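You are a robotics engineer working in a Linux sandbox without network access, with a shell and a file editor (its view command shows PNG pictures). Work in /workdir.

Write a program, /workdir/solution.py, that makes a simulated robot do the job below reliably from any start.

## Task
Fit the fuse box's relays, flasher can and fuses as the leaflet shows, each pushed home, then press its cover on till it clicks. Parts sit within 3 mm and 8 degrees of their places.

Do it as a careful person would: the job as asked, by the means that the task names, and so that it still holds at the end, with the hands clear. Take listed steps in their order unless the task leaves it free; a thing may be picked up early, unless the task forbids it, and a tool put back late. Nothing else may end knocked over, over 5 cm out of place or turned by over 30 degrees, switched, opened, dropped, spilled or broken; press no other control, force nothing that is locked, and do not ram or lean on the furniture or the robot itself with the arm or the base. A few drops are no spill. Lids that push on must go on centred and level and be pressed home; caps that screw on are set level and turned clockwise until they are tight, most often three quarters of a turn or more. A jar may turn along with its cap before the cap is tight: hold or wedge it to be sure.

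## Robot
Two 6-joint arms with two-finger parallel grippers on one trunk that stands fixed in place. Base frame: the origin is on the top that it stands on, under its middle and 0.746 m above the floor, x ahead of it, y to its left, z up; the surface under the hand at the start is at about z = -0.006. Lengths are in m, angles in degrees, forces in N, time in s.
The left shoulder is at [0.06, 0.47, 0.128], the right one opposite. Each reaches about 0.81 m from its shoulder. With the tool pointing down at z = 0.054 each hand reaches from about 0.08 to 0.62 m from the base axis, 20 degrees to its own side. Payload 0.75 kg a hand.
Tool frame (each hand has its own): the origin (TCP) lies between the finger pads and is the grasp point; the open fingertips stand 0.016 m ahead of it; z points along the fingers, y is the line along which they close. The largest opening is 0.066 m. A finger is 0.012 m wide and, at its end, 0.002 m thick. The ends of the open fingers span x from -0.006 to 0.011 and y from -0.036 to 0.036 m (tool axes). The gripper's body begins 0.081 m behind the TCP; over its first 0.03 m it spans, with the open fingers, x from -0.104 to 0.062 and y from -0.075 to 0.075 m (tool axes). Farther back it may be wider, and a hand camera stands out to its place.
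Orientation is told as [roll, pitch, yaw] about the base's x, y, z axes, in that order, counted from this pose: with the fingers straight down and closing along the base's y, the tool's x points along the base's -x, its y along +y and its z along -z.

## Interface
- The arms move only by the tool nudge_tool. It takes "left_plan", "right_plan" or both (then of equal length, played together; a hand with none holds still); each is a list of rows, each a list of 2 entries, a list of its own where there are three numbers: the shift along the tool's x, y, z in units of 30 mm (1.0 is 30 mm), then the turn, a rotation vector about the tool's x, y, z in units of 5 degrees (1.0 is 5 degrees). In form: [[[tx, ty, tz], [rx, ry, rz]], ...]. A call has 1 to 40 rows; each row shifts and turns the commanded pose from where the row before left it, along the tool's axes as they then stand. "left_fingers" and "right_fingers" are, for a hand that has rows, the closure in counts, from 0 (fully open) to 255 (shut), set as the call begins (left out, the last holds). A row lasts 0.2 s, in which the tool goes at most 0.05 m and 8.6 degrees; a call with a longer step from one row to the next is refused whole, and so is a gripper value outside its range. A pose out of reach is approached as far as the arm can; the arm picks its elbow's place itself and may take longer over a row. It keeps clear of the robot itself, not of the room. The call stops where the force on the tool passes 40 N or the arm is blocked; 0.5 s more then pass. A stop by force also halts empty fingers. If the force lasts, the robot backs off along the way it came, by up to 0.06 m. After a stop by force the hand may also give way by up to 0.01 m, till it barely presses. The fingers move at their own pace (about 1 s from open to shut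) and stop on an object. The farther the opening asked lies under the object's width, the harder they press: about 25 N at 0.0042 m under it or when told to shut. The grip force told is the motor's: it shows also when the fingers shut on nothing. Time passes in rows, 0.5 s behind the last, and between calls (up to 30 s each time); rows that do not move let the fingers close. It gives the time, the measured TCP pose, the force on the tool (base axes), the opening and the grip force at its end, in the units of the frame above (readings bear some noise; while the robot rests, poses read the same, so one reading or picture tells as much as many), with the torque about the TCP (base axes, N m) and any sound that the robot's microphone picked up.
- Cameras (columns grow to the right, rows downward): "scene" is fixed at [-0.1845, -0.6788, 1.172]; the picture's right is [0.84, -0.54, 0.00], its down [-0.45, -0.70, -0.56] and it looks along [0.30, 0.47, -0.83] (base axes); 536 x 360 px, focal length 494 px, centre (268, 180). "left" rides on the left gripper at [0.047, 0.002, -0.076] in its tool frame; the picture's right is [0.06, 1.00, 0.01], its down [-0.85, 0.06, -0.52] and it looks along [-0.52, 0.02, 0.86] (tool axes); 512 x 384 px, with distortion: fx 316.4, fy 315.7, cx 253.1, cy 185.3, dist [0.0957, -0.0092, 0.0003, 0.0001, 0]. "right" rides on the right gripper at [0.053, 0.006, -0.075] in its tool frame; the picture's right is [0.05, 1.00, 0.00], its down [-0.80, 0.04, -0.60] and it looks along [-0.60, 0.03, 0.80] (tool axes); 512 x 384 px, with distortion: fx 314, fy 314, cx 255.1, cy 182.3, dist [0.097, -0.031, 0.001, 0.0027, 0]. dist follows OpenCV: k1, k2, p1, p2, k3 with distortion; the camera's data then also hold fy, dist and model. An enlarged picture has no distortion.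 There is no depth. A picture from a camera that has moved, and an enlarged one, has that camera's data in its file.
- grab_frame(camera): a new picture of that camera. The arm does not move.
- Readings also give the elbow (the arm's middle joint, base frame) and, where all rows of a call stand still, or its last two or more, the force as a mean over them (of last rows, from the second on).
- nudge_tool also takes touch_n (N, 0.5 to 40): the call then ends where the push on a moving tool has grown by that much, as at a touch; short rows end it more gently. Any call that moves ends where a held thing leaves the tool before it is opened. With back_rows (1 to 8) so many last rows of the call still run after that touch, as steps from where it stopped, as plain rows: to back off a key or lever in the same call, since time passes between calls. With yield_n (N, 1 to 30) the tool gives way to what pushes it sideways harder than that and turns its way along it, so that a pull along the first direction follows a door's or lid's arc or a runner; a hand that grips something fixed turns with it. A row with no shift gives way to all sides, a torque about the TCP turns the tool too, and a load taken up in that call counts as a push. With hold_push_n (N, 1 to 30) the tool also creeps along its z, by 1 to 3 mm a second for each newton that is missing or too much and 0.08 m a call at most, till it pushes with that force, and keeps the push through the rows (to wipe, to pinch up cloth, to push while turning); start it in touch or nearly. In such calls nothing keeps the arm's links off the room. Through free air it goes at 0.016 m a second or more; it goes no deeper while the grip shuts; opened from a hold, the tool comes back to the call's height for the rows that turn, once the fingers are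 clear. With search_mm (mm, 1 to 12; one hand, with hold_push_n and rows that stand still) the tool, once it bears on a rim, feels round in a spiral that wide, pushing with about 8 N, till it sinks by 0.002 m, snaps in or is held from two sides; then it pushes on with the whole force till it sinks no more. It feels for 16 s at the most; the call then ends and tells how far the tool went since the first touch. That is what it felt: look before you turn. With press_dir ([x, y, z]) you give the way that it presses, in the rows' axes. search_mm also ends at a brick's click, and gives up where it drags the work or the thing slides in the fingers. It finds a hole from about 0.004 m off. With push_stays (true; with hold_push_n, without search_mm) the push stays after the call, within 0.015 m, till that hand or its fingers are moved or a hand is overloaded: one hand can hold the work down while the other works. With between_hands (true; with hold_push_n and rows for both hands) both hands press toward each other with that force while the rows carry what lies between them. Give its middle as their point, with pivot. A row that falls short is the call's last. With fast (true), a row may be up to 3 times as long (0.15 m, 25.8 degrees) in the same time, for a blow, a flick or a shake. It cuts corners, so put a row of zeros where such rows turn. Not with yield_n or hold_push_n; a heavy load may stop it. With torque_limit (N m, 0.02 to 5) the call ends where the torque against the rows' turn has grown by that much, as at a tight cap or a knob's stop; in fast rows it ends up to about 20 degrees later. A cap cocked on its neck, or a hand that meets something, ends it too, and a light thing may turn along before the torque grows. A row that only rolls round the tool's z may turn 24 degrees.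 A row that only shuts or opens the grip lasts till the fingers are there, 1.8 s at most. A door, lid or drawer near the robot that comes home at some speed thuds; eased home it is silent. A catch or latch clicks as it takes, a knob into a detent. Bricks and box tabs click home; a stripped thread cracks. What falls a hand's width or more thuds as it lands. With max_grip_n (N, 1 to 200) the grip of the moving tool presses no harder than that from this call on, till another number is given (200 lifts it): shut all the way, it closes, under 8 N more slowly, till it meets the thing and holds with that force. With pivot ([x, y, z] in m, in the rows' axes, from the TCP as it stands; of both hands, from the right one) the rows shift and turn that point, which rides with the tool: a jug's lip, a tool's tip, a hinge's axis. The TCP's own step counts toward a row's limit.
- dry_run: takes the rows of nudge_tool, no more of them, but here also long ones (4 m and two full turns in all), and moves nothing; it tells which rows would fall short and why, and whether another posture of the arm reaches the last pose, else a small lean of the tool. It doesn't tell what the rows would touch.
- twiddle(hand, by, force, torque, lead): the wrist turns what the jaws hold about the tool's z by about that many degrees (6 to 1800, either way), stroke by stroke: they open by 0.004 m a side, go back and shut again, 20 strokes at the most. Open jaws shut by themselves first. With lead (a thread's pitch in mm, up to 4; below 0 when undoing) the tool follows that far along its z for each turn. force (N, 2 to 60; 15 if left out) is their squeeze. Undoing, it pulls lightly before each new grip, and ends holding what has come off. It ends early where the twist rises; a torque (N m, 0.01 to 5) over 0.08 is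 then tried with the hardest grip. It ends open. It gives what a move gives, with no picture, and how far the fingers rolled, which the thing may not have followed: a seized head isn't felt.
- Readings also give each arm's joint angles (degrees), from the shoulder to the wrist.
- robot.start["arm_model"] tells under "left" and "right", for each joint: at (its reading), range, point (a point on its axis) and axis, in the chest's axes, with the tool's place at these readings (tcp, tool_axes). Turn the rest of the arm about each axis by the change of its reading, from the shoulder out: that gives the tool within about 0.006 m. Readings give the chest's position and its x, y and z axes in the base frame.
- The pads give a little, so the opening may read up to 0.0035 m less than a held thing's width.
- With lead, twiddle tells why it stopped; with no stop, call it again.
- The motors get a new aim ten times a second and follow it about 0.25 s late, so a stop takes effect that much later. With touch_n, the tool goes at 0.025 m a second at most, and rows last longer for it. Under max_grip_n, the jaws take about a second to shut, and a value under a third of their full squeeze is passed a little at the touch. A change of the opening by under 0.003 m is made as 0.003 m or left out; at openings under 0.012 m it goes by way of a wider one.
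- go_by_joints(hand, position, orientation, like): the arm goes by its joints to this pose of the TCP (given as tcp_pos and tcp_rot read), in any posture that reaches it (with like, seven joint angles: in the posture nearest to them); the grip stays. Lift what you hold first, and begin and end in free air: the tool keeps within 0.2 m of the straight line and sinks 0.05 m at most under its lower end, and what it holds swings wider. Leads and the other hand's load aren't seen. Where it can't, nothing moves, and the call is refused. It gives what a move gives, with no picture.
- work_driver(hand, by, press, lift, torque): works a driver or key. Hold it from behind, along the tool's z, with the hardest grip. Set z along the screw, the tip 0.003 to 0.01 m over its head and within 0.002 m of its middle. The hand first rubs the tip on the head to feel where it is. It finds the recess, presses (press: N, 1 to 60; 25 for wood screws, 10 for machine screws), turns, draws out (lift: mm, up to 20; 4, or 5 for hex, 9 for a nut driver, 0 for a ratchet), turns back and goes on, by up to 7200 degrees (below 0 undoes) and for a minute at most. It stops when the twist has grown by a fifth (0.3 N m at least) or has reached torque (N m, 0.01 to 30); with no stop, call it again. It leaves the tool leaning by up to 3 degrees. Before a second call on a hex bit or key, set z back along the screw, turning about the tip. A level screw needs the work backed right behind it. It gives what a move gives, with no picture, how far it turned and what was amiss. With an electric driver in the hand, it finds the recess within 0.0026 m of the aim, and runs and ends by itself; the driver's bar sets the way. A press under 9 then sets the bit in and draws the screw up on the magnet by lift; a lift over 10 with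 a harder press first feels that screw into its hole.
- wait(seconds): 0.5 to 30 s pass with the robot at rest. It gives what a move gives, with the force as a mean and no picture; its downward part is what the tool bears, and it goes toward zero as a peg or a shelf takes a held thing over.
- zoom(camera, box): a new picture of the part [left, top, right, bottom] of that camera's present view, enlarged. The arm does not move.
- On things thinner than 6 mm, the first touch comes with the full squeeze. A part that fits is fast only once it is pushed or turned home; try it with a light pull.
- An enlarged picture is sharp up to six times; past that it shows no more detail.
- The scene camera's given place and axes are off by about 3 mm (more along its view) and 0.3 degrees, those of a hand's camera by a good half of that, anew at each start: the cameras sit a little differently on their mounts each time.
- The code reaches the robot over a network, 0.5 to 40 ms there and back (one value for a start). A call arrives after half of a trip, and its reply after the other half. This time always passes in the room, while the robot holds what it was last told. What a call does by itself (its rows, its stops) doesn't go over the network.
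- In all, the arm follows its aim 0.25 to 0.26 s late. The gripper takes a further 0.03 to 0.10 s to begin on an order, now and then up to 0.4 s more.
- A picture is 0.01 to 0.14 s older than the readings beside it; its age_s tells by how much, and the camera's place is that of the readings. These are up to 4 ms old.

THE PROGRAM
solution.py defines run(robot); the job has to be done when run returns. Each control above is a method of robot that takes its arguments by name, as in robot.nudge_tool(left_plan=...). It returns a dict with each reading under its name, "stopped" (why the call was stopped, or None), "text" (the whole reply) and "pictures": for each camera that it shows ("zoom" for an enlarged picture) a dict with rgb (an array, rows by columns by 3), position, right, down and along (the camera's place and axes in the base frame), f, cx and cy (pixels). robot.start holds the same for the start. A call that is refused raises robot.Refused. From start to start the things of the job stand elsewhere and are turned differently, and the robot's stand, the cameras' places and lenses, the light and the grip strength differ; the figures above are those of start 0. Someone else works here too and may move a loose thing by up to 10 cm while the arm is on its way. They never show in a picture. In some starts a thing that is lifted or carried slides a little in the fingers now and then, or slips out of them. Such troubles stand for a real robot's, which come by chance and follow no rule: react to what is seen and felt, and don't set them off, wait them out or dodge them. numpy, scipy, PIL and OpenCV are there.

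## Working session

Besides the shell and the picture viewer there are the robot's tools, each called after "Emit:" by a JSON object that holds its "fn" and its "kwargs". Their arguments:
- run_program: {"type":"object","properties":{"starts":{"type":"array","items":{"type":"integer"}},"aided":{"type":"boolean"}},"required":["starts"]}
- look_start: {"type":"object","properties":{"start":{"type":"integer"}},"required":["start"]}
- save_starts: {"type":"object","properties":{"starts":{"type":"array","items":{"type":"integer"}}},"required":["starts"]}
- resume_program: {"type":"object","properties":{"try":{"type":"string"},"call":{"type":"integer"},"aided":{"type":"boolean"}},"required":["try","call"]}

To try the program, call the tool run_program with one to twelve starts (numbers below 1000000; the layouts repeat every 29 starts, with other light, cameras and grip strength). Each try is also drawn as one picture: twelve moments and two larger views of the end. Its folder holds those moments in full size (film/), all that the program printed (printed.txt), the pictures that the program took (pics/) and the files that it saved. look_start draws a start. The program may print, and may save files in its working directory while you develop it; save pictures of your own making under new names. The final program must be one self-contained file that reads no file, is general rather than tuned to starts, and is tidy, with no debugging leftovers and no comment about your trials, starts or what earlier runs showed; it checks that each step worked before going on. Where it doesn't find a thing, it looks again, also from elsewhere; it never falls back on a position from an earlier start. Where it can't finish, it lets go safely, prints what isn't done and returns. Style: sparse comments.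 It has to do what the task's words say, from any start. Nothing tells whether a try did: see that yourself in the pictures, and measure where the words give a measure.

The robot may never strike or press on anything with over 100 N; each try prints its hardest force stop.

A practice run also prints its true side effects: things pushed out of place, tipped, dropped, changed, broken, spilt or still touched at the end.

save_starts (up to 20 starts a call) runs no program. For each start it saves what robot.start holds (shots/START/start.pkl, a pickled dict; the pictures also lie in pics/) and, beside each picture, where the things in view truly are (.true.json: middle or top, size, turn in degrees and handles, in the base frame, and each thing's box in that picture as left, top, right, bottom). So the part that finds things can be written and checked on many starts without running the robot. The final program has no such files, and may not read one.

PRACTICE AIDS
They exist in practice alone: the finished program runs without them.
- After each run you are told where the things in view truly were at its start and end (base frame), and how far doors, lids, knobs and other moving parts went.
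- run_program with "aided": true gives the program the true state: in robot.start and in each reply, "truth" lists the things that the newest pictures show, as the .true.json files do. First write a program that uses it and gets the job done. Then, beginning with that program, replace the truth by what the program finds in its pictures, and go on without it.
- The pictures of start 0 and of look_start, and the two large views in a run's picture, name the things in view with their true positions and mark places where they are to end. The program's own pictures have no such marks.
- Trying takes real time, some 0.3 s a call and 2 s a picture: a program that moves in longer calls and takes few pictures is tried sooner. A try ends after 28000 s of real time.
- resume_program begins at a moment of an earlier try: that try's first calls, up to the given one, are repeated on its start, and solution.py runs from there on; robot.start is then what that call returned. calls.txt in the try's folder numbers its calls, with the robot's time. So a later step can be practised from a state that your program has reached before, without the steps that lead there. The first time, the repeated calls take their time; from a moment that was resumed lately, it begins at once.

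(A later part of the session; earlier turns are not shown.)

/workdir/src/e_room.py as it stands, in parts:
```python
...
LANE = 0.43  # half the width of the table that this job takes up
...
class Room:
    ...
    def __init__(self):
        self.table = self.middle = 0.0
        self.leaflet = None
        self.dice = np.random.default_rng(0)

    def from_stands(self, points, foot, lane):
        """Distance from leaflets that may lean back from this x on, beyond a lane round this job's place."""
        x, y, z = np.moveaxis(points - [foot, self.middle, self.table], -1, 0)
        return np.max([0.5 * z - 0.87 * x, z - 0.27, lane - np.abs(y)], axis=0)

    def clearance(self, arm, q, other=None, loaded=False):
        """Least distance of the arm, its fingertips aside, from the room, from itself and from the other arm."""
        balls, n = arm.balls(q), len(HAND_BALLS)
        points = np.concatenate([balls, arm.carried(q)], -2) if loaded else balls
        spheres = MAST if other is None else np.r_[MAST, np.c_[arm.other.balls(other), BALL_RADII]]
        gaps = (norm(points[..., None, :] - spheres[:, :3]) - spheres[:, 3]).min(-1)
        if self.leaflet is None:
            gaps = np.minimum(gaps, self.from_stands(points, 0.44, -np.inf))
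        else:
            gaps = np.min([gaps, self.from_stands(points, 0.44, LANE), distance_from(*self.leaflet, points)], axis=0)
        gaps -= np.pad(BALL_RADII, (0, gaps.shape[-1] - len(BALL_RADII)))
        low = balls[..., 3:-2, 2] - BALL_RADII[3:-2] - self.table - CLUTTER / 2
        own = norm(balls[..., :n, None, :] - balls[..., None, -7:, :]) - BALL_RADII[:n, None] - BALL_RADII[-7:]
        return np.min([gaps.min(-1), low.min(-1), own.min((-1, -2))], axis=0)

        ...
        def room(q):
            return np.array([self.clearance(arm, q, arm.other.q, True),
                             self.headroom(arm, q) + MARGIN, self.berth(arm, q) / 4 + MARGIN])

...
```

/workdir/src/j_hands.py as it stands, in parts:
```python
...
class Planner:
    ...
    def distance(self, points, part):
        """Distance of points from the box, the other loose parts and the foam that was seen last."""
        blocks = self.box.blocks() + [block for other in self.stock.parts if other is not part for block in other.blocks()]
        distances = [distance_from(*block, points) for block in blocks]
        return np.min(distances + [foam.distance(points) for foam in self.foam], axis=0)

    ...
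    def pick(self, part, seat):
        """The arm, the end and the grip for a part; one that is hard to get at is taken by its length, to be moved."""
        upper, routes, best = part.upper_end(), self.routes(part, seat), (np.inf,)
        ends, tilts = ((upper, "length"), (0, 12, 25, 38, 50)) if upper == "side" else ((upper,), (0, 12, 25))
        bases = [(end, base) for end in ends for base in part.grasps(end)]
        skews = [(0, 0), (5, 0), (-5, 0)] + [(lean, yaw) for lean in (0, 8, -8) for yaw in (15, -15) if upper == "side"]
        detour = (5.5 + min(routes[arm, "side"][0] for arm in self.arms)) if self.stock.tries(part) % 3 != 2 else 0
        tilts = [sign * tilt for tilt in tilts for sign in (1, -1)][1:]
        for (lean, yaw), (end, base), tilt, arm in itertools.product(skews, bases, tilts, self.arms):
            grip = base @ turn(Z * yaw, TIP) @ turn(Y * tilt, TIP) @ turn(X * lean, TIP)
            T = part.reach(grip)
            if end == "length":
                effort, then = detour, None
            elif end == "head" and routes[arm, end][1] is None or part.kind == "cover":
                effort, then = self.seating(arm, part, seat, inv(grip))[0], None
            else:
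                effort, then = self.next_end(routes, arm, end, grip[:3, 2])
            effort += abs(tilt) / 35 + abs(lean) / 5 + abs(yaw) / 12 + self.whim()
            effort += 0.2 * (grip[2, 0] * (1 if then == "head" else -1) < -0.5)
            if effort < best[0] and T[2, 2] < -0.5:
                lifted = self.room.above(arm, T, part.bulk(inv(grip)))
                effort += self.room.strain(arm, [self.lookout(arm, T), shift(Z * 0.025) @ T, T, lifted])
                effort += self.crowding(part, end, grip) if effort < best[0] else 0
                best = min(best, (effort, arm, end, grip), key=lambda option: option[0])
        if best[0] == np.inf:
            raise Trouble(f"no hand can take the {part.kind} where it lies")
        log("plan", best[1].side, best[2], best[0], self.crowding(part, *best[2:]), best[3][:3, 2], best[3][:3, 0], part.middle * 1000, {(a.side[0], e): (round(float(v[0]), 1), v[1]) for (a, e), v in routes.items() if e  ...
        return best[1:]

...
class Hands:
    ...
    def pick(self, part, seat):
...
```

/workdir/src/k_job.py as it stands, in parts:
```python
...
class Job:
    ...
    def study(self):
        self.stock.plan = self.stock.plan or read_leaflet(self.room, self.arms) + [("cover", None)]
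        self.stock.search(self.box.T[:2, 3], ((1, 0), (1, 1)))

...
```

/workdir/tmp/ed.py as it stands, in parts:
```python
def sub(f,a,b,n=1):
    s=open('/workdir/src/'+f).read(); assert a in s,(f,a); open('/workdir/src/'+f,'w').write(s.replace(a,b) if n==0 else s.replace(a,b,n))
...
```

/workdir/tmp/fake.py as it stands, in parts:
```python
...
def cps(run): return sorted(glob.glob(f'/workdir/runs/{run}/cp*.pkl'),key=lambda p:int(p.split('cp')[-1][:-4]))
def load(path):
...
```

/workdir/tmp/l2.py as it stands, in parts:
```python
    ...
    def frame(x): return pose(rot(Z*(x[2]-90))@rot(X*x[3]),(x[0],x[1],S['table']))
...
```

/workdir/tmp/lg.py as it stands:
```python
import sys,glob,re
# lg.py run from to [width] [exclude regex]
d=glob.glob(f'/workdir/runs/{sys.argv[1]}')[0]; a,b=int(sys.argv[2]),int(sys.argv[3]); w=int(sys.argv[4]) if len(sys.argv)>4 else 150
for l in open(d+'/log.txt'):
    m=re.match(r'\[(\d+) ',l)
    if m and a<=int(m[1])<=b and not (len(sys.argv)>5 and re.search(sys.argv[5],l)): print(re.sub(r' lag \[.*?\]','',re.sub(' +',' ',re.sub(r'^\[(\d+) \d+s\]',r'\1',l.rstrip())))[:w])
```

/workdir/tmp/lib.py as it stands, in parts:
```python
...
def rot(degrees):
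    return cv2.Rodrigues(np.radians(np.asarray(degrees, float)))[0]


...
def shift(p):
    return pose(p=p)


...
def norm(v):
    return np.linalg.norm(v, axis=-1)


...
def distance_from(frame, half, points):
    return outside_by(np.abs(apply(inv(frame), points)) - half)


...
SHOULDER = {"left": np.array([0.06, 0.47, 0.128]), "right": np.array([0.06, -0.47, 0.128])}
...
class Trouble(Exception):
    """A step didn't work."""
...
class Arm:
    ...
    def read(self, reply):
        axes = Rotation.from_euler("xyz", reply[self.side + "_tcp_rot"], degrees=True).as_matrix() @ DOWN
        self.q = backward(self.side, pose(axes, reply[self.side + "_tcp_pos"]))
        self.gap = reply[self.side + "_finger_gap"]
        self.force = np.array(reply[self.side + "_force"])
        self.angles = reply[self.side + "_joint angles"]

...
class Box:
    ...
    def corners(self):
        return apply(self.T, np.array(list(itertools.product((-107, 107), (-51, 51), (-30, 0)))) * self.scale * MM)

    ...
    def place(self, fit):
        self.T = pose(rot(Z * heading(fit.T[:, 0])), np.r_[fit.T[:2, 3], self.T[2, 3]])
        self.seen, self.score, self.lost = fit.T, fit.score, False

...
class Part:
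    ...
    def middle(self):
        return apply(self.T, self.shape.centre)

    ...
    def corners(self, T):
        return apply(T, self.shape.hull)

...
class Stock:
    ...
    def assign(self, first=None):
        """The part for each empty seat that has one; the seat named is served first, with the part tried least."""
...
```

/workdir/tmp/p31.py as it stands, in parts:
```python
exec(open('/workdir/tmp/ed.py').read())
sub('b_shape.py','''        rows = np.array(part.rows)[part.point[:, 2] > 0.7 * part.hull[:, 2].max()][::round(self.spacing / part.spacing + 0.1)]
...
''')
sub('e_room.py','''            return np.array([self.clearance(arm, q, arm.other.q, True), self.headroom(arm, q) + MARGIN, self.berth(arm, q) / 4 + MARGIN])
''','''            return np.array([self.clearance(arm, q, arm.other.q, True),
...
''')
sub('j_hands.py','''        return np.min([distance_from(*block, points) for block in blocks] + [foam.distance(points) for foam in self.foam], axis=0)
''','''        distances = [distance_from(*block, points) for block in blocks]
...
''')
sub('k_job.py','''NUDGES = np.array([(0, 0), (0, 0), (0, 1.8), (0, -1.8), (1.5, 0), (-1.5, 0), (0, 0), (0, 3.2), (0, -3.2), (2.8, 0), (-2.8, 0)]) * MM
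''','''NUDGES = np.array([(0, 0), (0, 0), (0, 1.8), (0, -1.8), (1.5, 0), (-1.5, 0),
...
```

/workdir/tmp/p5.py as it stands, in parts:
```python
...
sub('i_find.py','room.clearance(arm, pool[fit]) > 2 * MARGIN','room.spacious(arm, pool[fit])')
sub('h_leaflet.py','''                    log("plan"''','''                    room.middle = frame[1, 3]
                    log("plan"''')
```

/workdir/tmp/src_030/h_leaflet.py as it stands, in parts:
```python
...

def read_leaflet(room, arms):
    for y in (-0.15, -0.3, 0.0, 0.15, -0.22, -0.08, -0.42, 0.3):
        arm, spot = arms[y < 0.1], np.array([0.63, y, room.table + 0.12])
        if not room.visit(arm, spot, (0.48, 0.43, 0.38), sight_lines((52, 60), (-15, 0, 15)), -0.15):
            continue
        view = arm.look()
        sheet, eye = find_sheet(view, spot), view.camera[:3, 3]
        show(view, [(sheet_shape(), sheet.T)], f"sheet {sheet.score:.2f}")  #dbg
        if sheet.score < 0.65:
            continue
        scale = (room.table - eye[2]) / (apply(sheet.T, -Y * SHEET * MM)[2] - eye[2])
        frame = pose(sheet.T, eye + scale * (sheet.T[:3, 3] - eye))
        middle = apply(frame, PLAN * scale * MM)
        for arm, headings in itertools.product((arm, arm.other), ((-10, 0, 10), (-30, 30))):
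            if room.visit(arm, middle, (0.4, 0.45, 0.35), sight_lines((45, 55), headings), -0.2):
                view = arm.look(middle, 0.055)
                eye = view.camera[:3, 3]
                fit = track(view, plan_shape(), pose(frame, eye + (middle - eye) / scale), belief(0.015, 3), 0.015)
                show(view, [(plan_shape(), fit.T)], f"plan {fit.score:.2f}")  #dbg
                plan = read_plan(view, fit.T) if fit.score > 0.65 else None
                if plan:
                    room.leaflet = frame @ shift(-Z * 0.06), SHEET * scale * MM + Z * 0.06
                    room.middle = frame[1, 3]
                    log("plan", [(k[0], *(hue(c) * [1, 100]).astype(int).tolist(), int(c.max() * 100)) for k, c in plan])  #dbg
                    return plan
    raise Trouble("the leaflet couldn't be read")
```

```bash
cd /workdir && cp -r src tmp/src_031 && cat > tmp/e1.py <<'E'
exec(open('/workdir/tmp/ed.py').read())
sub('e_room.py','''        self.leaflet = None
''','''        self.leaflet, self.lane = None, LANE
''')
sub('e_room.py','self.from_stands(points, 0.44, LANE), distance_from','self.from_stands(points, 0.44, self.lane), distance_from')
sub('e_room.py','''    def clearance(self, arm, q, other=None, loaded=False):
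''','''    def widen(self, place):
        """Widens the lane a little toward a part that lies at its edge; False if it doesn't lie there."""
        marginal = bool(abs(place[1] - self.middle) + 0.11 > self.lane)
        self.lane += 0.02 * marginal
        return marginal

    def clearance(self, arm, q, other=None, loaded=False):
''')
sub('h_leaflet.py','def read_leaflet(room, arms):','def read_leaflet(room, arms, box):')
sub('h_leaflet.py','room.middle = frame[1, 3]','room.middle = (frame[1, 3] + box.T[1, 3]) / 2')
sub('k_job.py','read_leaflet(self.room, self.arms)','read_leaflet(self.room, self.arms, self.box)')
sub('j_hands.py','''        if best[0] == np.inf:
            raise Trouble(f"no hand can take''','''        if best[0] == np.inf:
            if self.room.widen(part.middle):
                return self.pick(part, seat)
            raise Trouble(f"no hand can take''')
E
python tmp/e1.py && python build.py && cat > tmp/d42.py <<'E'
exec(open('/workdir/tmp/fake.py').read())
import os,sys,time
np.set_printoptions(precision=3,suppress=True,linewidth=170)
last=[]
def log(*a):
    if a and a[0]=="plan": last[:]=a
info={}
for d in sorted(glob.glob('/workdir/runs/03[0234]_start*')):
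    c=cps(os.path.basename(d))
    if c: info[int(d.split('start')[-1])%29]=c[0]
rng=np.random.default_rng(int(sys.argv[1])); n=bad=hard=0
for L in sorted(info)[int(sys.argv[1])%2::2]:
    job=load(info[L]); assign=job.stock.assign()
    for seat,part in list(assign.items())*2:
        T0=part.T.copy(); job.room.lane=LANE
        for _ in range(30):
            part.T=shift(rot(Z*rng.uniform(0,360))[:,0]*rng.uniform(0.05,0.10))@T0
            pts=part.corners(part.T)
            if (job.planner.distance(pts,part).min()>0.01 and distance_from(*job.room.leaflet,pts).min()>0.01 and norm(pts[:,:2]).min()>0.06
                and min(norm(pts[:,:2]-s[:2]).min() for s in SHOULDER.values())>0.11 and pts[:,0].min()>0): break
        else:
            part.T=T0; continue
        n+=1
        try:
            job.planner.pick(part,seat)
            if last[3]>9 or job.room.lane>LANE: hard+=1; print(L,part.kind,part.middle[:2],'cost',round(last[3],1),last[2],'lane',round(job.room.lane,2))
        except Trouble as e:
            bad+=1; print(L,part.kind,part.middle[:2],'NONE lane',round(job.room.lane,2),'leaflet',round(float(distance_from(*job.room.leaflet,pts).min()),3),'reach',[round(float(norm(part.middle[:2]-s[:2])),3) for s in SHOULDER.values()])
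        part.T=T0
print(n,bad,hard)
E
(OMP_NUM_THREADS=1 timeout 560 python tmp/d42.py 0 > tmp/o0.txt 2>&1 &  OMP_NUM_THREADS=1 timeout 560 python tmp/d42.py 1 > tmp/o1.txt 2>&1; wait); cat tmp/o0.txt tmp/o1.txt | cut -c1-150
```

```text
2236 lines
14 fuse [0.514 0.241] cost 4.7 side lane 0.45
26 fuse [0.464 0.322] cost 9.2 length lane 0.47
446 0 2
15 fuse [0.51  0.279] cost 5.8 side lane 0.45
415 0 1
```

Emit:
{"fn": "run_program", "kwargs": {"starts": [333,343,344,345,346,347,348,349,350,351,352,353], "aided": true}}

```text
start 333: the program ran to its end; ended at 1015 s after 763 calls; force stops 0; side effects: none; picture: runs/035_start333/film.png
truly, at the start (base frame, m): fuse box middle [0.292, -0.022, 0.013], turned -93.0 degrees; red fuse middle [0.42, 0.243, 0.002], turned -58.0 degrees; yellow fuse middle [0.131, -0.035, 0.002], turned 23.0 degrees; yellow fuse middle [0.523, 0.002, 0.002], turned 141.0 degrees; green fuse middle [0.284, 0.285, 0.002], turned -103.0 degrees; blue fuse middle [0.571, 0.061, 0.002], turned 59.0 degrees; orange fuse middle [0.14, 0.177, 0.002], turned -118.0 degrees; green fuse middle [0.124, 0.038, 0.002], turned -157.0 degrees; yellow fuse middle [0.476, 0.177, 0.002], turned -114.0 degrees; orange fuse middle [0.177, 0.27, 0.002], turned -163.0 degrees; black relay middle [0.345, -0.359, 0.012], turned 138.0 degrees; white relay middle [0.392, -0.194, 0.012], turned -167.0 degrees; black relay middle [0.174, -0.16, 0.012], turned 89.0 degrees; flasher can middle [0.476, -0.154, 0.012], turned 76.0 degrees; black relay middle [0.465, -0.238, 0.012], turned 60.0 degrees; fuse box cover middle [0.42, -0.046, 0.028], turned -103.0 degrees
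truly, at the end (base frame, m): fuse box middle [0.289, -0.028, 0.013], turned -93.0 degrees; red fuse middle [0.273, 0.052, 0.031], turned -93.0 degrees; yellow fuse middle [0.27, 0.013, 0.031], turned 87.0 degrees; yellow fuse middle [0.271, 0.032, 0.031], turned -93.0 degrees; green fuse middle [0.269, -0.007, 0.031], turned 87.0 degrees; blue fuse middle [0.267, -0.027, 0.031], turned 87.0 degrees; orange fuse middle [0.266, -0.046, 0.031], turned 87.0 degrees; green fuse middle [0.265, -0.066, 0.031], turned 87.0 degrees; yellow fuse middle [0.264, -0.086, 0.031], turned 87.0 degrees; orange fuse middle [0.263, -0.105, 0.031], turned 87.0 degrees; black relay middle [0.317, 0.045, 0.034], turned 87.0 degrees; white relay middle [0.314, 0.008, 0.034], turned -93.0 degrees; black relay middle [0.308, -0.104, 0.033], turned 87.0 degrees; flasher can middle [0.31, -0.067, 0.036], turned 87.0 degrees; black relay middle [0.312, -0.029, 0.034], turned 87.0 degrees; fuse box cover middle [0.289, -0.028, 0.047], turned -93.0 degrees
Done: all parts are pushed home and the cover has clicked on.

start 343: the program ran to its end; ended at 955 s after 720 calls; force stops 0; side effects: none; picture: runs/035_start343/film.png
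truly, at the start (base frame, m): fuse box middle [0.28, 0.025, 0.012], turned -80.0 degrees; red fuse middle [0.408, 0.299, 0.001], turned -56.0 degrees; yellow fuse middle [0.076, 0.061, 0.001], turned -9.0 degrees; yellow fuse middle [0.225, 0.282, 0.001], turned -26.0 degrees; green fuse middle [0.082, 0.282, 0.001], turned -171.0 degrees; blue fuse middle [0.499, 0.22, 0.001], turned 5.0 degrees; orange fuse middle [0.073, 0.156, 0.001], turned -8.0 degrees; green fuse middle [0.19, -0.086, 0.001], turned 131.0 degrees; yellow fuse middle [0.387, 0.183, 0.001], turned -134.0 degrees; orange fuse middle [0.299, 0.297, 0.001], turned -63.0 degrees; black relay middle [0.159, 0.063, 0.011], turned 134.0 degrees; white relay middle [0.12, -0.115, 0.011], turned 47.0 degrees; black relay middle [0.157, -0.273, 0.011], turned 6.0 degrees; flasher can middle [0.423, -0.178, 0.011], turned -117.0 degrees; black relay middle [0.396, -0.243, 0.011], turned -99.0 degrees; fuse box cover middle [0.406, -0.006, 0.027], turned -90.0 degrees
truly, at the end (base frame, m): fuse box middle [0.28, 0.026, 0.012], turned -80.0 degrees; red fuse middle [0.245, 0.1, 0.03], turned 100.0 degrees; yellow fuse middle [0.249, 0.08, 0.03], turned 100.0 degrees; yellow fuse middle [0.269, -0.035, 0.03], turned 100.0 degrees; green fuse middle [0.267, -0.016, 0.031], turned 100.0 degrees; blue fuse middle [0.259, 0.022, 0.03], turned -80.0 degrees; orange fuse middle [0.273, -0.055, 0.031], turned 100.0 degrees; green fuse middle [0.256, 0.042, 0.03], turned 100.0 degrees; yellow fuse middle [0.252, 0.061, 0.03], turned -80.0 degrees; orange fuse middle [0.263, 0.003, 0.03], turned 100.0 degrees; black relay middle [0.29, 0.104, 0.033], turned -80.0 degrees; white relay middle [0.296, 0.067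, 0.033], turned -80.0 degrees; black relay middle [0.317, -0.043, 0.033], turned 100.0 degrees; flasher can middle [0.31, -0.007, 0.035], turned 100.0 degrees; black relay middle [0.302, 0.03, 0.033], turned -80.0 degrees; fuse box cover middle [0.28, 0.026, 0.046], turned -80.0 degrees
Setback: the relay isn't where it lay.
Done: all parts are pushed home and the cover has clicked on.

start 344: the program ran to its end; ended at 1062 s after 785 calls; force stops 0; side effects: none; picture: runs/035_start344/film.png
truly, at the start (base frame, m): fuse box middle [0.242, -0.061, 0.009], turned -98.0 degrees; red fuse middle [0.096, 0.104, -0.001], turned 128.0 degrees; yellow fuse middle [0.27, 0.261, -0.001], turned -42.0 degrees; yellow fuse middle [0.467, 0.045, -0.001], turned -110.0 degrees; green fuse middle [0.08, 0.032, -0.001], turned 147.0 degrees; blue fuse middle [0.395, 0.097, -0.001], turned 41.0 degrees; green fuse middle [0.079, 0.159, -0.001], turned -153.0 degrees; yellow fuse middle [0.154, 0.156, -0.001], turned 82.0 degrees; orange fuse middle [0.449, 0.135, -0.001], turned 109.0 degrees; black relay middle [0.384, -0.287, 0.008], turned 1.0 degrees; white relay middle [0.054, -0.227, 0.008], turned -27.0 degrees; black relay middle [0.424, -0.21, 0.008], turned -1.0 degrees; flasher can middle [0.116, -0.171, 0.009], turned 20.0 degrees; black relay middle [0.355, -0.385, 0.008], turned 132.0 degrees; fuse box cover middle [0.362, -0.079, 0.025], turned -99.0 degrees; fuse block middle [0.28, 0.153, 0.005], turned -104.0 degrees
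truly, at the end (base frame, m): fuse box middle [0.24, -0.07, 0.009], turned -98.0 degrees; red fuse middle [0.229, 0.012, 0.028], turned -98.0 degrees; yellow fuse middle [0.209, -0.126, 0.028], turned 82.0 degrees; yellow fuse middle [0.223, -0.028, 0.028], turned 82.0 degrees; green fuse middle [0.212, -0.106, 0.028], turned -98.0 degrees; blue fuse middle [0.218, -0.067, 0.028], turned 82.0 degrees; orange fuse middle [0.215, -0.087, 0.028], turned 82.0 degrees; green fuse middle [0.221, -0.047, 0.028], turned 82.0 degrees; yellow fuse middle [0.226, -0.008, 0.028], turned 82.0 degrees; orange fuse middle [0.206, -0.146, 0.028], turned 82.0 degrees; black relay middle [0.264, -0.074, 0.031], turned 82.0 degrees; white relay middle [0.268, -0.036, 0.031], turned -98.0 degrees; black relay middle [0.252, -0.148, 0.031], turned 82.0 degrees; flasher can middle [0.258, -0.111, 0.033], turned 82.0 degrees; black relay middle [0.274, 0.001, 0.03], turned -98.0 degrees; fuse box cover middle [0.24, -0.07, 0.044], turned -98.0 degrees
Setback: the right hand missed the relay.
Setback: the right hand missed the relay.
Setback: the right hand missed the relay.
Setback: the right hand missed the relay.
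Done: all parts are pushed home and the cover has clicked on.

start 345: the program ran to its end; ended at 1110 s after 812 calls; force stops 1, the hardest at 41 N; side effects: none; picture: runs/035_start345/film.png
truly, at the start (base frame, m): fuse box middle [0.236, -0.01, 0.013], turned -99.0 degrees; red fuse middle [0.237, 0.13, 0.002], turned 151.0 degrees; yellow fuse middle [0.119, -0.033, 0.002], turned -147.0 degrees; yellow fuse middle [0.092, 0.096, 0.002], turned -80.0 degrees; green fuse middle [0.389, 0.287, 0.002], turned -16.0 degrees; blue fuse middle [0.166, 0.265, 0.002], turned -92.0 degrees; orange fuse middle [0.337, 0.048, 0.002], turned -144.0 degrees; green fuse middle [0.329, 0.268, 0.003], turned -93.0 degrees; yellow fuse middle [0.268, 0.322, 0.002], turned 150.0 degrees; orange fuse middle [0.324, 0.302, 0.002], turned -142.0 degrees; white relay middle [0.137, 0.062, 0.012], turned 98.0 degrees; black relay middle [0.272, -0.319, 0.012], turned -14.0 degrees; flasher can middle [0.326, -0.099, 0.013], turned 99.0 degrees; black relay middle [0.33, -0.027, 0.012], turned 132.0 degrees; fuse box cover middle [0.452, 0.112, 0.029], turned -101.0 degrees; fuse block middle [0.305, 0.193, 0.008], turned -103.0 degrees
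truly, at the end (base frame, m): fuse box middle [0.235, -0.008, 0.013], turned -98.0 degrees; red fuse middle [0.225, 0.077, 0.033], turned -98.0 degrees; yellow fuse middle [0.204, -0.066, 0.033], turned -98.0 degrees; yellow fuse middle [0.222, 0.056, 0.033], turned -98.0 degrees; green fuse middle [0.216, 0.015, 0.033], turned -98.0 degrees; blue fuse middle [0.213, -0.005, 0.033], turned -98.0 degrees; orange fuse middle [0.2, -0.087, 0.033], turned -98.0 degrees; green fuse middle [0.206, -0.046, 0.033], turned -98.0 degrees; yellow fuse middle [0.219, 0.036, 0.033], turned -98.0 degrees; orange fuse middle [0.21, -0.026, 0.034], turned 82.0 degrees; black relay middle [0.271, 0.066, 0.035], turned -98.0 degrees; white relay middle [0.264, 0.027, 0.035], turned -98.0 degrees; black relay middle [0.259, -0.012, 0.036], turned -98.0 degrees; flasher can middle [0.254, -0.051, 0.038], turned -98.0 degrees; black relay middle [0.248, -0.09, 0.035], turned 82.0 degrees; fuse box cover middle [0.235, -0.008, 0.049], turned 82.0 degrees
Setback: stopped in row 4 (left hand): the force on the tool passed its limit at 41 N (the readings are from after the stop).
Setback: stopped in row 4 (left hand): the held thing left the tool.
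Setback: the fuse slid in the fingers.
Done: all parts are pushed home and the cover has clicked on.

start 346: the program ran to its end; ended at 1095 s after 808 calls; force stops 0; side effects: none; picture: runs/035_start346/film.png
truly, at the start (base frame, m): fuse box middle [0.264, -0.002, 0.006], turned -86.0 degrees; red fuse middle [0.273, 0.375, -0.004], turned -170.0 degrees; yellow fuse middle [0.091, 0.02, -0.004], turned 113.0 degrees; yellow fuse middle [0.464, 0.16, -0.004], turned -67.0 degrees; green fuse middle [0.167, 0.046, -0.004], turned 12.0 degrees; blue fuse middle [0.176, -0.024, -0.004], turned -174.0 degrees; orange fuse middle [0.054, 0.097, -0.004], turned -125.0 degrees; green fuse middle [0.12, 0.122, -0.004], turned -154.0 degrees; yellow fuse middle [0.253, 0.298, -0.004], turned 128.0 degrees; orange fuse middle [0.375, 0.168, -0.004], turned 159.0 degrees; white relay middle [0.291, -0.336, 0.005], turned -69.0 degrees; black relay middle [0.171, -0.098, 0.005], turned 62.0 degrees; flasher can middle [0.171, -0.229, 0.006], turned 42.0 degrees; black relay middle [0.415, -0.168, 0.005], turned 136.0 degrees; fuse box cover middle [0.397, 0.03, 0.021], turned -76.0 degrees; relay block middle [0.306, -0.197, 0.001], turned -83.0 degrees
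truly, at the end (base frame, m): fuse box middle [0.262, -0.01, 0.006], turned -84.0 degrees; red fuse middle [0.232, 0.066, 0.025], turned -84.0 degrees; yellow fuse middle [0.247, -0.072, 0.025], turned 96.0 degrees; yellow fuse middle [0.236, 0.027, 0.025], turned -84.0 degrees; green fuse middle [0.238, 0.007, 0.025], turned 96.0 degrees; blue fuse middle [0.24, -0.013, 0.026], turned 96.0 degrees; orange fuse middle [0.242, -0.033, 0.025], turned 96.0 degrees; green fuse middle [0.244, -0.052, 0.025], turned 96.0 degrees; yellow fuse middle [0.233, 0.047, 0.025], turned 96.0 degrees; orange fuse middle [0.249, -0.092, 0.025], turned -84.0 degrees; black relay middle [0.293, -0.083, 0.027], turned 96.0 degrees; white relay middle [0.281, 0.03, 0.027], turned -84.0 degrees; black relay middle [0.285, -0.008, 0.028], turned -84.0 degrees; flasher can middle [0.29, -0.046, 0.03], turned 96.0 degrees; black relay middle [0.277, 0.067, 0.027], turned -84.0 degrees; fuse box cover middle [0.262, -0.01, 0.041], turned -84.0 degrees
Done: all parts are pushed home and the cover has clicked on.

start 347: the program ran to its end; ended at 928 s after 689 calls; force stops 0; side effects: none; picture: runs/035_start347/film.png
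truly, at the start (base frame, m): fuse box middle [0.249, -0.046, 0.013], turned -82.0 degrees; red fuse middle [0.44, 0.182, 0.002], turned -115.0 degrees; yellow fuse middle [0.274, 0.291, 0.002], turned 88.0 degrees; yellow fuse middle [0.304, 0.085, 0.002], turned -54.0 degrees; green fuse middle [0.13, 0.013, 0.002], turned -108.0 degrees; blue fuse middle [0.09, 0.287, 0.002], turned -6.0 degrees; orange fuse middle [0.406, 0.253, 0.002], turned 105.0 degrees; green fuse middle [0.322, 0.296, 0.002], turned -102.0 degrees; yellow fuse middle [0.08, 0.114, 0.002], turned -68.0 degrees; orange fuse middle [0.145, 0.087, 0.002], turned -102.0 degrees; black relay middle [0.045, -0.197, 0.012], turned -15.0 degrees; white relay middle [0.128, -0.169, 0.012], turned 18.0 degrees; black relay middle [0.436, -0.262, 0.012], turned 153.0 degrees; flasher can middle [0.391, -0.183, 0.012], turned -166.0 degrees; black relay middle [0.322, -0.334, 0.012], turned -37.0 degrees; fuse box cover middle [0.399, 0.005, 0.028], turned 90.0 degrees
truly, at the end (base frame, m): fuse box middle [0.248, -0.046, 0.013], turned -82.0 degrees; red fuse middle [0.214, 0.028, 0.031], turned -82.0 degrees; yellow fuse middle [0.235, -0.107, 0.032], turned 98.0 degrees; yellow fuse middle [0.218, 0.009, 0.032], turned 98.0 degrees; green fuse middle [0.232, -0.088, 0.032], turned 98.0 degrees; blue fuse middle [0.227, -0.049, 0.032], turned -82.0 degrees; orange fuse middle [0.229, -0.068, 0.032], turned 98.0 degrees; green fuse middle [0.223, -0.03, 0.032], turned 98.0 degrees; yellow fuse middle [0.221, -0.01, 0.032], turned 98.0 degrees; orange fuse middle [0.238, -0.127, 0.032], turned 98.0 degrees; black relay middle [0.259, 0.031, 0.034], turned -82.0 degrees; white relay middle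 [0.265, -0.006, 0.034], turned -82.0 degrees; black relay middle [0.281, -0.116, 0.034], turned 98.0 degrees; flasher can middle [0.275, -0.08, 0.036], turned 98.0 degrees; black relay middle [0.271, -0.042, 0.034], turned 98.0 degrees; fuse box cover middle [0.248, -0.046, 0.047], turned 99.0 degrees
Setback: the fuse isn't where it lay.
Setback: stopped in row 30 (left hand): the held thing left the tool.
Done: all parts are pushed home and the cover has clicked on.

start 348: the program ran to its end; ended at 1001 s after 705 calls; force stops 0; side effects: none; picture: runs/035_start348/film.png
truly, at the start (base frame, m): fuse box middle [0.269, -0.13, 0.008], turned -94.0 degrees; red fuse middle [0.408, 0.042, -0.002], turned 113.0 degrees; yellow fuse middle [0.109, 0.145, -0.002], turned 111.0 degrees; yellow fuse middle [0.316, 0.254, -0.002], turned 178.0 degrees; green fuse middle [0.17, 0.113, -0.002], turned -174.0 degrees; blue fuse middle [0.221, 0.186, -0.002], turned -77.0 degrees; orange fuse middle [0.291, 0.068, 0.017], turned 87.0 degrees; green fuse middle [0.494, 0.106, -0.002], turned 166.0 degrees; yellow fuse middle [0.127, -0.173, -0.002], turned -174.0 degrees; orange fuse middle [0.132, 0.061, -0.002], turned 162.0 degrees; black relay middle [0.043, -0.194, 0.007], turned -157.0 degrees; white relay middle [0.417, -0.281, 0.007], turned -8.0 degrees; black relay middle [0.035, -0.265, 0.007], turned -142.0 degrees; flasher can middle [0.138, -0.079, 0.008], turned 124.0 degrees; black relay middle [0.356, -0.3, 0.007], turned -153.0 degrees; fuse box cover middle [0.401, -0.122, 0.023], turned 86.0 degrees
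truly, at the end (base frame, m): fuse box middle [0.266, -0.134, 0.008], turned -94.0 degrees; red fuse middle [0.25, -0.053, 0.027], turned -94.0 degrees; yellow fuse middle [0.24, -0.192, 0.027], turned -94.0 degrees; green fuse middle [0.246, -0.112, 0.027], turned -94.0 degrees; blue fuse middle [0.244, -0.132, 0.027], turned -94.0 degrees; orange fuse middle [0.243, -0.152, 0.027], turned 86.0 degrees; green fuse middle [0.242, -0.172, 0.027], turned -94.0 degrees; yellow fuse middle [0.247, -0.093, 0.027], turned -94.0 degrees; orange fuse middle [0.239, -0.211, 0.027], turned -94.0 degrees; black relay middle [0.289, -0.135, 0.029], turned 86.0 degrees; white relay middle [0.291, -0.097, 0.03], turned 86.0 degrees; black relay middle [0.285, -0.21, 0.029], turned 86.0 degrees; flasher can middle [0.287, -0.173, 0.032], turned 86.0 degrees; black relay middle [0.294, -0.06, 0.029], turned 86.0 degrees; fuse box cover middle [0.266, -0.134, 0.043], turned -94.0 degrees; routing fork middle [0.275, 0.407, 0.029], turned -138.0 degrees
Setback: the relay isn't where it lay.
Done: all parts are pushed home and the cover has clicked on.

start 349: the program ran to its end; ended at 980 s after 708 calls; force stops 0; side effects: none; picture: runs/035_start349/film.png
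truly, at the start (base frame, m): fuse box middle [0.231, -0.01, 0.015], turned -93.0 degrees; red fuse middle [0.471, 0.079, 0.004], turned -34.0 degrees; yellow fuse middle [0.124, 0.34, 0.004], turned -57.0 degrees; yellow fuse middle [0.413, 0.104, 0.004], turned -134.0 degrees; green fuse middle [0.304, 0.294, 0.004], turned 125.0 degrees; blue fuse middle [0.311, 0.107, 0.004], turned -114.0 degrees; orange fuse middle [0.18, 0.198, 0.004], turned -78.0 degrees; green fuse middle [0.419, 0.336, 0.004], turned -108.0 degrees; orange fuse middle [0.437, 0.213, 0.004], turned -151.0 degrees; black relay middle [0.071, -0.298, 0.014], turned 67.0 degrees; white relay middle [0.095, -0.15, 0.014], turned 72.0 degrees; black relay middle [0.03, -0.16, 0.014], turned -110.0 degrees; flasher can middle [0.101, -0.077, 0.014], turned -134.0 degrees; black relay middle [0.086, -0.002, 0.014], turned 145.0 degrees; fuse box cover middle [0.395, -0.046, 0.03], turned 76.0 degrees; fuse block middle [0.298, 0.203, 0.01], turned -101.0 degrees
truly, at the end (base frame, m): fuse box middle [0.229, -0.016, 0.015], turned -92.0 degrees; red fuse middle [0.209, 0.068, 0.034], turned 88.0 degrees; yellow fuse middle [0.204, -0.077, 0.034], turned -92.0 degrees; yellow fuse middle [0.209, 0.047, 0.034], turned -92.0 degrees; green fuse middle [0.207, 0.006, 0.034], turned -92.0 degrees; blue fuse middle [0.206, -0.015, 0.034], turned -92.0 degrees; orange fuse middle [0.205, -0.036, 0.034], turned -92.0 degrees; green fuse middle [0.204, -0.056, 0.035], turned -92.0 degrees; yellow fuse middle [0.207, 0.027, 0.034], turned -92.0 degrees; orange fuse middle [0.203, -0.098, 0.034], turned -92.0 degrees; black relay middle [0.253, -0.017, 0.037], turned -92.0 degrees; white relay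 middle [0.255, 0.023, 0.037], turned -92.0 degrees; black relay middle [0.25, -0.096, 0.037], turned 88.0 degrees; flasher can middle [0.252, -0.056, 0.039], turned 88.0 degrees; black relay middle [0.256, 0.062, 0.037], turned -92.0 degrees; fuse box cover middle [0.229, -0.016, 0.051], turned -92.0 degrees
Setback: the fuse isn't where it lay.
Done: all parts are pushed home and the cover has clicked on.

start 350: the program ran to its end; ended at 928 s after 686 calls; force stops 0; side effects: none; picture: runs/035_start350/film.png
truly, at the start (base frame, m): fuse box middle [0.27, -0.031, 0.009], turned -98.0 degrees; red fuse middle [0.115, 0.083, -0.002], turned -79.0 degrees; yellow fuse middle [0.109, -0.02, -0.002], turned 33.0 degrees; yellow fuse middle [0.03, 0.108, -0.002], turned -147.0 degrees; green fuse middle [0.432, 0.172, -0.002], turned 61.0 degrees; blue fuse middle [0.104, 0.158, -0.002], turned -79.0 degrees; orange fuse middle [0.387, 0.111, -0.002], turned -100.0 degrees; green fuse middle [0.193, 0.301, -0.002], turned -50.0 degrees; yellow fuse middle [0.371, 0.25, -0.002], turned -135.0 degrees; orange fuse middle [0.325, 0.341, -0.002], turned 13.0 degrees; black relay middle [0.049, -0.21, 0.008], turned 159.0 degrees; white relay middle [0.134, 0.031, 0.008], turned 15.0 degrees; black relay middle [0.437, -0.261, 0.008], turned -92.0 degrees; flasher can middle [0.251, -0.343, 0.009], turned 136.0 degrees; black relay middle [0.415, -0.325, 0.008], turned 111.0 degrees; fuse box cover middle [0.396, -0.042, 0.025], turned -101.0 degrees
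truly, at the end (base frame, m): fuse box middle [0.267, -0.035, 0.009], turned -98.0 degrees; red fuse middle [0.256, 0.052, 0.029], turned 82.0 degrees; yellow fuse middle [0.234, -0.093, 0.029], turned 82.0 degrees; yellow fuse middle [0.25, 0.01, 0.03], turned 82.0 degrees; green fuse middle [0.246, -0.01, 0.029], turned 82.0 degrees; blue fuse middle [0.243, -0.031, 0.029], turned 82.0 degrees; orange fuse middle [0.241, -0.052, 0.03], turned 82.0 degrees; green fuse middle [0.238, -0.073, 0.029], turned 82.0 degrees; yellow fuse middle [0.253, 0.031, 0.029], turned -98.0 degrees; orange fuse middle [0.231, -0.114, 0.029], turned 82.0 degrees; black relay middle [0.291, -0.038, 0.032], turned 82.0 degrees; white relay middle [0.297, 0.001, 0.032], turned 82.0 degrees; black relay middle [0.279, -0.117, 0.032], turned -98.0 degrees; flasher can middle [0.285, -0.078, 0.035], turned 82.0 degrees; black relay middle [0.302, 0.041, 0.032], turned 82.0 degrees; fuse box cover middle [0.267, -0.035, 0.046], turned 81.0 degrees
Done: all parts are pushed home and the cover has clicked on.

start 351: the program ran to its end; ended at 958 s after 716 calls; force stops 0; side effects: none; picture: runs/035_start351/film.png
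truly, at the start (base frame, m): fuse box middle [0.275, -0.058, 0.012], turned -93.0 degrees; red fuse middle [0.276, 0.338, 0.001], turned 41.0 degrees; yellow fuse middle [0.365, 0.281, 0.001], turned 146.0 degrees; yellow fuse middle [0.209, 0.056, 0.001], turned -24.0 degrees; green fuse middle [0.121, 0.016, 0.001], turned 104.0 degrees; blue fuse middle [0.146, 0.057, 0.001], turned -27.0 degrees; orange fuse middle [0.434, 0.161, 0.001], turned -24.0 degrees; green fuse middle [0.512, 0.149, 0.001], turned 174.0 degrees; yellow fuse middle [0.181, -0.093, 0.001], turned -175.0 degrees; orange fuse middle [0.455, 0.101, 0.001], turned -129.0 degrees; black relay middle [0.148, -0.144, 0.011], turned 108.0 degrees; white relay middle [0.044, -0.197, 0.011], turned 78.0 degrees; black relay middle [0.445, -0.189, 0.011], turned -167.0 degrees; flasher can middle [0.254, -0.324, 0.011], turned -72.0 degrees; black relay middle [0.131, -0.054, 0.011], turned 143.0 degrees; fuse box cover middle [0.407, -0.053, 0.027], turned -105.0 degrees
truly, at the end (base frame, m): fuse box middle [0.273, -0.058, 0.012], turned -93.0 degrees; red fuse middle [0.256, 0.022, 0.03], turned -93.0 degrees; yellow fuse middle [0.248, -0.116, 0.031], turned 87.0 degrees; green fuse middle [0.252, -0.037, 0.03], turned 87.0 degrees; blue fuse middle [0.251, -0.057, 0.031], turned -93.0 degrees; orange fuse middle [0.251, -0.076, 0.031], turned 87.0 degrees; green fuse middle [0.248, -0.096, 0.031], turned 87.0 degrees; yellow fuse middle [0.254, 0.003, 0.031], turned 87.0 degrees; orange fuse middle [0.247, -0.135, 0.031], turned 87.0 degrees; black relay middle [0.3, 0.016, 0.033], turned -93.0 degrees; white relay middle [0.298, -0.022, 0.033], turned 87.0 degrees; black relay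 middle [0.292, -0.134, 0.033], turned 87.0 degrees; flasher can middle [0.293, -0.097, 0.035], turned 87.0 degrees; black relay middle [0.296, -0.059, 0.033], turned 87.0 degrees; fuse box cover middle [0.273, -0.058, 0.046], turned 87.0 degrees; routing fork middle [0.355, 0.35, 0.033], turned -74.0 degrees
Setback: the fuse slid in the fingers.
Setback: the fuse slid in the fingers.
Done: all parts are pushed home and the cover has clicked on.

start 352: the program ran to its end; ended at 1004 s after 753 calls; force stops 0; side effects: none; picture: runs/035_start352/film.png
truly, at the start (base frame, m): fuse box middle [0.206, -0.023, 0.007], turned 2.0 degrees; red fuse middle [0.285, 0.241, -0.004], turned -159.0 degrees; yellow fuse middle [0.122, -0.157, -0.004], turned -116.0 degrees; yellow fuse middle [0.364, 0.14, -0.004], turned -140.0 degrees; green fuse middle [0.494, 0.134, -0.004], turned 77.0 degrees; blue fuse middle [0.379, 0.076, -0.004], turned -84.0 degrees; orange fuse middle [0.156, 0.16, -0.004], turned 8.0 degrees; green fuse middle [0.149, 0.263, -0.004], turned -106.0 degrees; yellow fuse middle [0.372, 0.229, -0.004], turned 76.0 degrees; orange fuse middle [0.134, 0.089, -0.004], turned -116.0 degrees; black relay middle [0.373, -0.424, 0.006], turned 73.0 degrees; white relay middle [0.317, -0.139, 0.006], turned -46.0 degrees; black relay middle [0.126, -0.269, 0.006], turned -69.0 degrees; flasher can middle [0.363, -0.343, 0.006], turned -80.0 degrees; black relay middle [0.479, -0.231, 0.006], turned 66.0 degrees; fuse box cover middle [0.398, -0.062, 0.023], turned -79.0 degrees
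truly, at the end (base frame, m): fuse box middle [0.206, -0.024, 0.007], turned 2.0 degrees; red fuse middle [0.124, -0.05, 0.027], turned -178.0 degrees; yellow fuse middle [0.269, -0.044, 0.027], turned -178.0 degrees; yellow fuse middle [0.144, -0.049, 0.027], turned -178.0 degrees; green fuse middle [0.248, -0.045, 0.027], turned 2.0 degrees; blue fuse middle [0.207, -0.047, 0.027], turned 2.0 degrees; orange fuse middle [0.29, -0.044, 0.027], turned 2.0 degrees; green fuse middle [0.186, -0.047, 0.028], turned 2.0 degrees; yellow fuse middle [0.165, -0.048, 0.027], turned 2.0 degrees; orange fuse middle [0.227, -0.046, 0.027], turned 2.0 degrees; black relay middle [0.126, -0.001, 0.029], turned -178.0 degrees; white relay middle [0.165, 0.0, 0.03], turned -178.0 degrees; black relay middle [0.284, 0.004, 0.029], turned 2.0 degrees; flasher can middle [0.245, 0.003, 0.031], turned 2.0 degrees; black relay middle [0.205, 0.001, 0.029], turned 2.0 degrees; fuse box cover middle [0.206, -0.024, 0.043], turned -178.0 degrees
Setback: the fuse slid in the fingers.
Done: all parts are pushed home and the cover has clicked on.

start 353: the program ran to its end; ended at 2214 s after 1669 calls; force stops 0; side effects: none; picture: runs/035_start353/film.png
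truly, at the start (base frame, m): fuse box middle [0.257, -0.015, 0.006], turned -89.0 degrees; red fuse middle [0.464, 0.111, -0.005], turned -102.0 degrees; yellow fuse middle [0.386, 0.149, -0.005], turned -101.0 degrees; yellow fuse middle [0.212, 0.278, -0.005], turned -5.0 degrees; green fuse middle [0.489, 0.025, -0.005], turned -80.0 degrees; blue fuse middle [0.333, 0.354, -0.005], turned 89.0 degrees; orange fuse middle [0.259, 0.28, -0.005], turned 112.0 degrees; green fuse middle [0.116, 0.163, -0.005], turned 102.0 degrees; yellow fuse middle [0.451, 0.196, -0.005], turned -74.0 degrees; orange fuse middle [0.199, 0.153, -0.005], turned 32.0 degrees; black relay middle [0.418, -0.221, 0.005], turned 135.0 degrees; white relay middle [0.034, -0.27, 0.005], turned -12.0 degrees; black relay middle [0.132, -0.002, 0.005], turned -155.0 degrees; flasher can middle [0.127, -0.128, 0.005], turned 3.0 degrees; black relay middle [0.367, -0.275, 0.005], turned -96.0 degrees; fuse box cover middle [0.394, -0.024, 0.021], turned -88.0 degrees
truly, at the end (base frame, m): fuse box middle [0.253, -0.011, 0.006], turned -88.0 degrees; red fuse middle [0.228, 0.069, 0.025], turned -88.0 degrees; yellow fuse middle [0.23, 0.029, 0.025], turned -88.0 degrees; yellow fuse middle [0.23, 0.049, 0.024], turned -88.0 degrees; green fuse middle [0.232, -0.051, 0.025], turned 92.0 degrees; blue fuse middle [0.231, -0.011, 0.025], turned -88.0 degrees; orange fuse middle [0.233, -0.091, 0.024], turned 92.0 degrees; green fuse middle [0.23, 0.009, 0.025], turned -88.0 degrees; yellow fuse middle [0.233, -0.071, 0.025], turned -88.0 degrees; orange fuse middle [0.231, -0.031, 0.025], turned -88.0 degrees; black relay middle [0.274, 0.066, 0.027], turned -88.0 degrees; white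 relay middle [-0.026, -0.289, 0.005], turned -10.0 degrees; black relay middle [0.276, -0.01, 0.027], turned 92.0 degrees; flasher can middle [0.278, -0.048, 0.029], turned -88.0 degrees; black relay middle [0.278, -0.086, 0.027], turned 92.0 degrees; fuse box cover middle [0.394, -0.024, 0.021], turned -88.0 degrees
Setback: the relay isn't where it lay.
Setback: no relay was found.
Setback: stopped in row 3 (right hand): the held thing left the tool.
Setback: no relay was found.
Setback: the relay isn't where it lay.
Setback: no relay was found.
Setback: the fuse slid in the fingers.
Not done: seats 2 are empty (1 to 5 take relays and can), and the cover is off.
```

```bash
cd /workdir && grep "SETBACK\|search\|white" runs/035_start353/log.txt | cut -c1-170 | head -40; echo; n=$(grep "SETBACK" runs/035_start344/log.txt | head -1 | sed 's/\[\([0-9]*\) .*/\1/'); python tmp/lg.py 035_start344 $((n-10)) $((n+75)) 170 'foam\|crowding\| id \|none\|tint' | head -50
```

```text
[40 86s] search [ 0.25 -0.01] 1 0 {'fuse', 'cover', 'relay', 'can'}
[52 97s]    id relay 0.7701 0.7426 88 0.0 0 [1.22 1.11 1.01] False True 0.00 0 <white relay 7>
[52 97s] v027 52 relay 0.77 [  26.85 -272.23    3.04] hue 29 1.12 <white relay 7>
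[149 217s] search [ 0.25 -0.01] 1 1 {'fuse', 'relay'}
[218 308s] SETBACK the relay isn't where it lay
[222 313s] search [ 0.03 -0.27] 0.15 1 {'relay'}
[234 321s] search [ 0.03 -0.27] 0.22 1 {'relay'}
[248 335s] search [ 0.03 -0.27] 0.15 2 {'relay'}
[257 348s] search [ 0.03 -0.27] 1 1 {'relay'}
[371 478s] SETBACK no relay was found
[474 618s] SETBACK stopped in row 3 (right hand): the held thing left the tool
[479 624s] search [ 0.13 -0.13] 0.15 1 {'relay', 'can'}
[491 637s] search [ 0.13 -0.13] 0.22 1 {'relay'}
[509 662s] search [ 0.13 -0.13] 0.15 2 {'relay'}
[521 682s] search [ 0.13 -0.13] 1 1 {'relay'}
[692 918s] search [ 0.25 -0.01] 1 0 {'relay'}
[775 1027s] search [ 0.25 -0.01] 1 1 {'relay'}
[892 1170s] search [ 0.25 -0.01] 0.5 2 {'relay'}
[967 1293s] SETBACK no relay was found
[969 1299s] search [ 0.25 -0.01] 1 0 {'relay'}
[1053 1396s] search [ 0.25 -0.01] 1 1 {'relay'}
[1079 1431s] SETBACK the relay isn't where it lay
[1083 1436s] search [0.32 0.43] 0.15 1 {'relay'}
[1099 1451s] search [0.32 0.43] 0.22 1 {'relay'}
[1136 1478s] search [0.32 0.43] 0.15 2 {'relay'}
[1160 1525s] search [0.32 0.43] 1 1 {'relay'}
[1273 1668s] SETBACK no relay was found
[1396 1843s] SETBACK the fuse slid in the fingers

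224 grip foot 0.0253 0.0262
227 v084 227 giver 0.92 0.00 [-2.4 2.9 -1.2 -0.7 -0.1 -0. ]
227 meet head 1.9188 [0.26 0.06 0.19] [ -44.04 5.87 134.24 -131.27 64.49 -22.5 ] [ 56.95 16.53 117.34 137.18 50.54 19.6 ] 0.045
230 v085 230 own 0.68 0.68 [-2. 0. 0.7 0.5 -0.7 0.2] [-2. 0. 0.7 0.5 -0.7 0.2]
232 v086 232 taker 0.73 [ 0.1 5.8 3.8 -0.3 0.1 -0. ]
233 in right err [ 1.66 -0.25 1.06 0.5 -0.07 -0.31] F [-1.5 -3.1 1.2] gap 0.0443
234 grip head 0.0293 0.0262
234 SETBACK the right hand missed the relay
239 === SEAT 4 relay checkpoint 239
239 meet head 1.8592 [0.26 0.06 0.19] [ -43.86 5.7 134.2 -130.89 64.86 -24.35] [ 56.81 16.77 117.24 136.96 51.11 21.03] 0.0456
242 v087 242 own 0.66 0.67 [ 0.1 0. -0.1 0. 0.1 -0. ] [ 0.1 0. -0.1 0. 0.1 -0. ]
244 v088 244 taker 0.74 [ 0.1 5.6 2.9 -0.2 -0.1 -0.1]
245 in right err [0.53 0.55 0.81 0.07 0.05 0.06] F [-2.2 -3.5 0.5] gap 0.0443
246 grip head 0.0295 0.0262
246 SETBACK the right hand missed the relay
251 === SEAT 4 relay checkpoint 251
251 meet head 1.9202 [0.32 0.06 0.19] [ -36.44 11.97 124.45 -122.57 66.95 -31.43] [ 49.6 21.91 108.44 127.55 52.63 29.66] 0.0455
254 v089 254 own 0.65 0.66 [-0. 0. -0. -0.1 0.1 -0.1] [ 0. 0. -0. -0.1 0.1 -0.1]
256 v090 256 taker 0.73 [ 0.2 5.4 3.3 -0.2 -0.2 -0.2]
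257 in right err [-1.08 0.3 0.21 -0.03 -0.04 0.32] F [-3. -3.8 0.4] gap 0.0445
258 grip head 0.0296 0.0262
258 SETBACK the right hand missed the relay
263 === SEAT 4 relay checkpoint 263
263 meet head 2.1477 [0.32 0.06 0.19] [ -36.42 11.98 124.41 -122.55 66.91 -27.73] [ 49.59 21.91 108.42 127.53 52.6 26.06] 0.0455
266 v091 266 own 0.65 0.66 [-0. -0.1 0.1 0.2 -0.1 0.2] [-0. -0.1 0.1 0.2 -0.1 0.2]
268 v092 268 taker 0.71 [ 0.1 5.4 3.5 -0.2 -0. -0.4]
269 in right err [-0.13 -0.14 0.69 0.16 -0.01 0.3 ] F [-3.1 -3.6 0.4] gap 0.0446
270 grip head 0.0295 0.0262
270 SETBACK the right hand missed the relay
279 in left err [ 0.05 1.13 2.64 -0.12 0.03 -0.17] F [-0.8 0.7 15.5] gap 0.0253
282 === SEAT 3 can checkpoint 282
282 plan right side 2.8 0.0 [ 1. -0. 0.] [ 0. 0. -1.] [ 114.68 -167.24 8.38] {('l', 'head'): (4.0, 'foot'), ('r', 'head'): (0.0, None)}
285 v093 285 pre 0.64 0.59 [-1.3 0.5 -2.7 0.3 -2. -0. ] -2.1
286 v094 286 foam 3820
286 crowding 0.0 0.0
288 v095 288 pre 0.72 0.74 [ 0.3 -0.3 -2.7 -0.2 0. 0.1] -2.7
290 in right err [-0.57 -1.65 1. -0.02 -0.08 -0. ] F [-0.6 0. 3. ] gap 0.035
291 grip side 0.0259 0.0262
293 meet foot 1.4938 [0.26 0.06 0.11] [ 62.02 18.84 99.95 46.49 25.13 116.14] [-51.2 4.26 119.78 -60.61 31.57 -10.03] 0.0128
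296 v096 296 own 0.76 0.76 [-0.2 2.6 -0.3 2.1 -0.1 0.5] [-0.2 2.6 -0.3 2.2 -0.1 0.5]
298 v097 298 taker 0.60 [-0.7 -2. 0.8 0.1 0.1 -0. ]
299 in left err [-0.57 -0.76 -0.92 0.14 0.26 0.3 ] F [-1.7 3.8 0.1] gap 0.044
300 grip foot 0.0261 0.0262
303 v098 303 giver 0.59 0.00 [-1.6 1.8 -0.5 0.4 -0.2 9.9]
303 meet head 1.8502 [0.26 0.06 0.15] [ -44.9 12.47 135.19 -134.4 69.15 -92.17] [ 56.7 21.49 119.51 139.74 56.1 80.53] 0.0461
306 v099 306 own 0.45 0.46 [-1.3 -0. -0.1 0.3 -0. -1.1] [-1.4 -0.1 0.1 0.1 0.2 -0.8]
308 v100 308 taker 0.74 [-1.2 0.9 1.1 -1.4 -0. 1.8]
309 in right err [ 0.3 0.54 0.7 0.39 -0. -0.21] F [-2.6 -3.4 1.1] gap 0.0439
```

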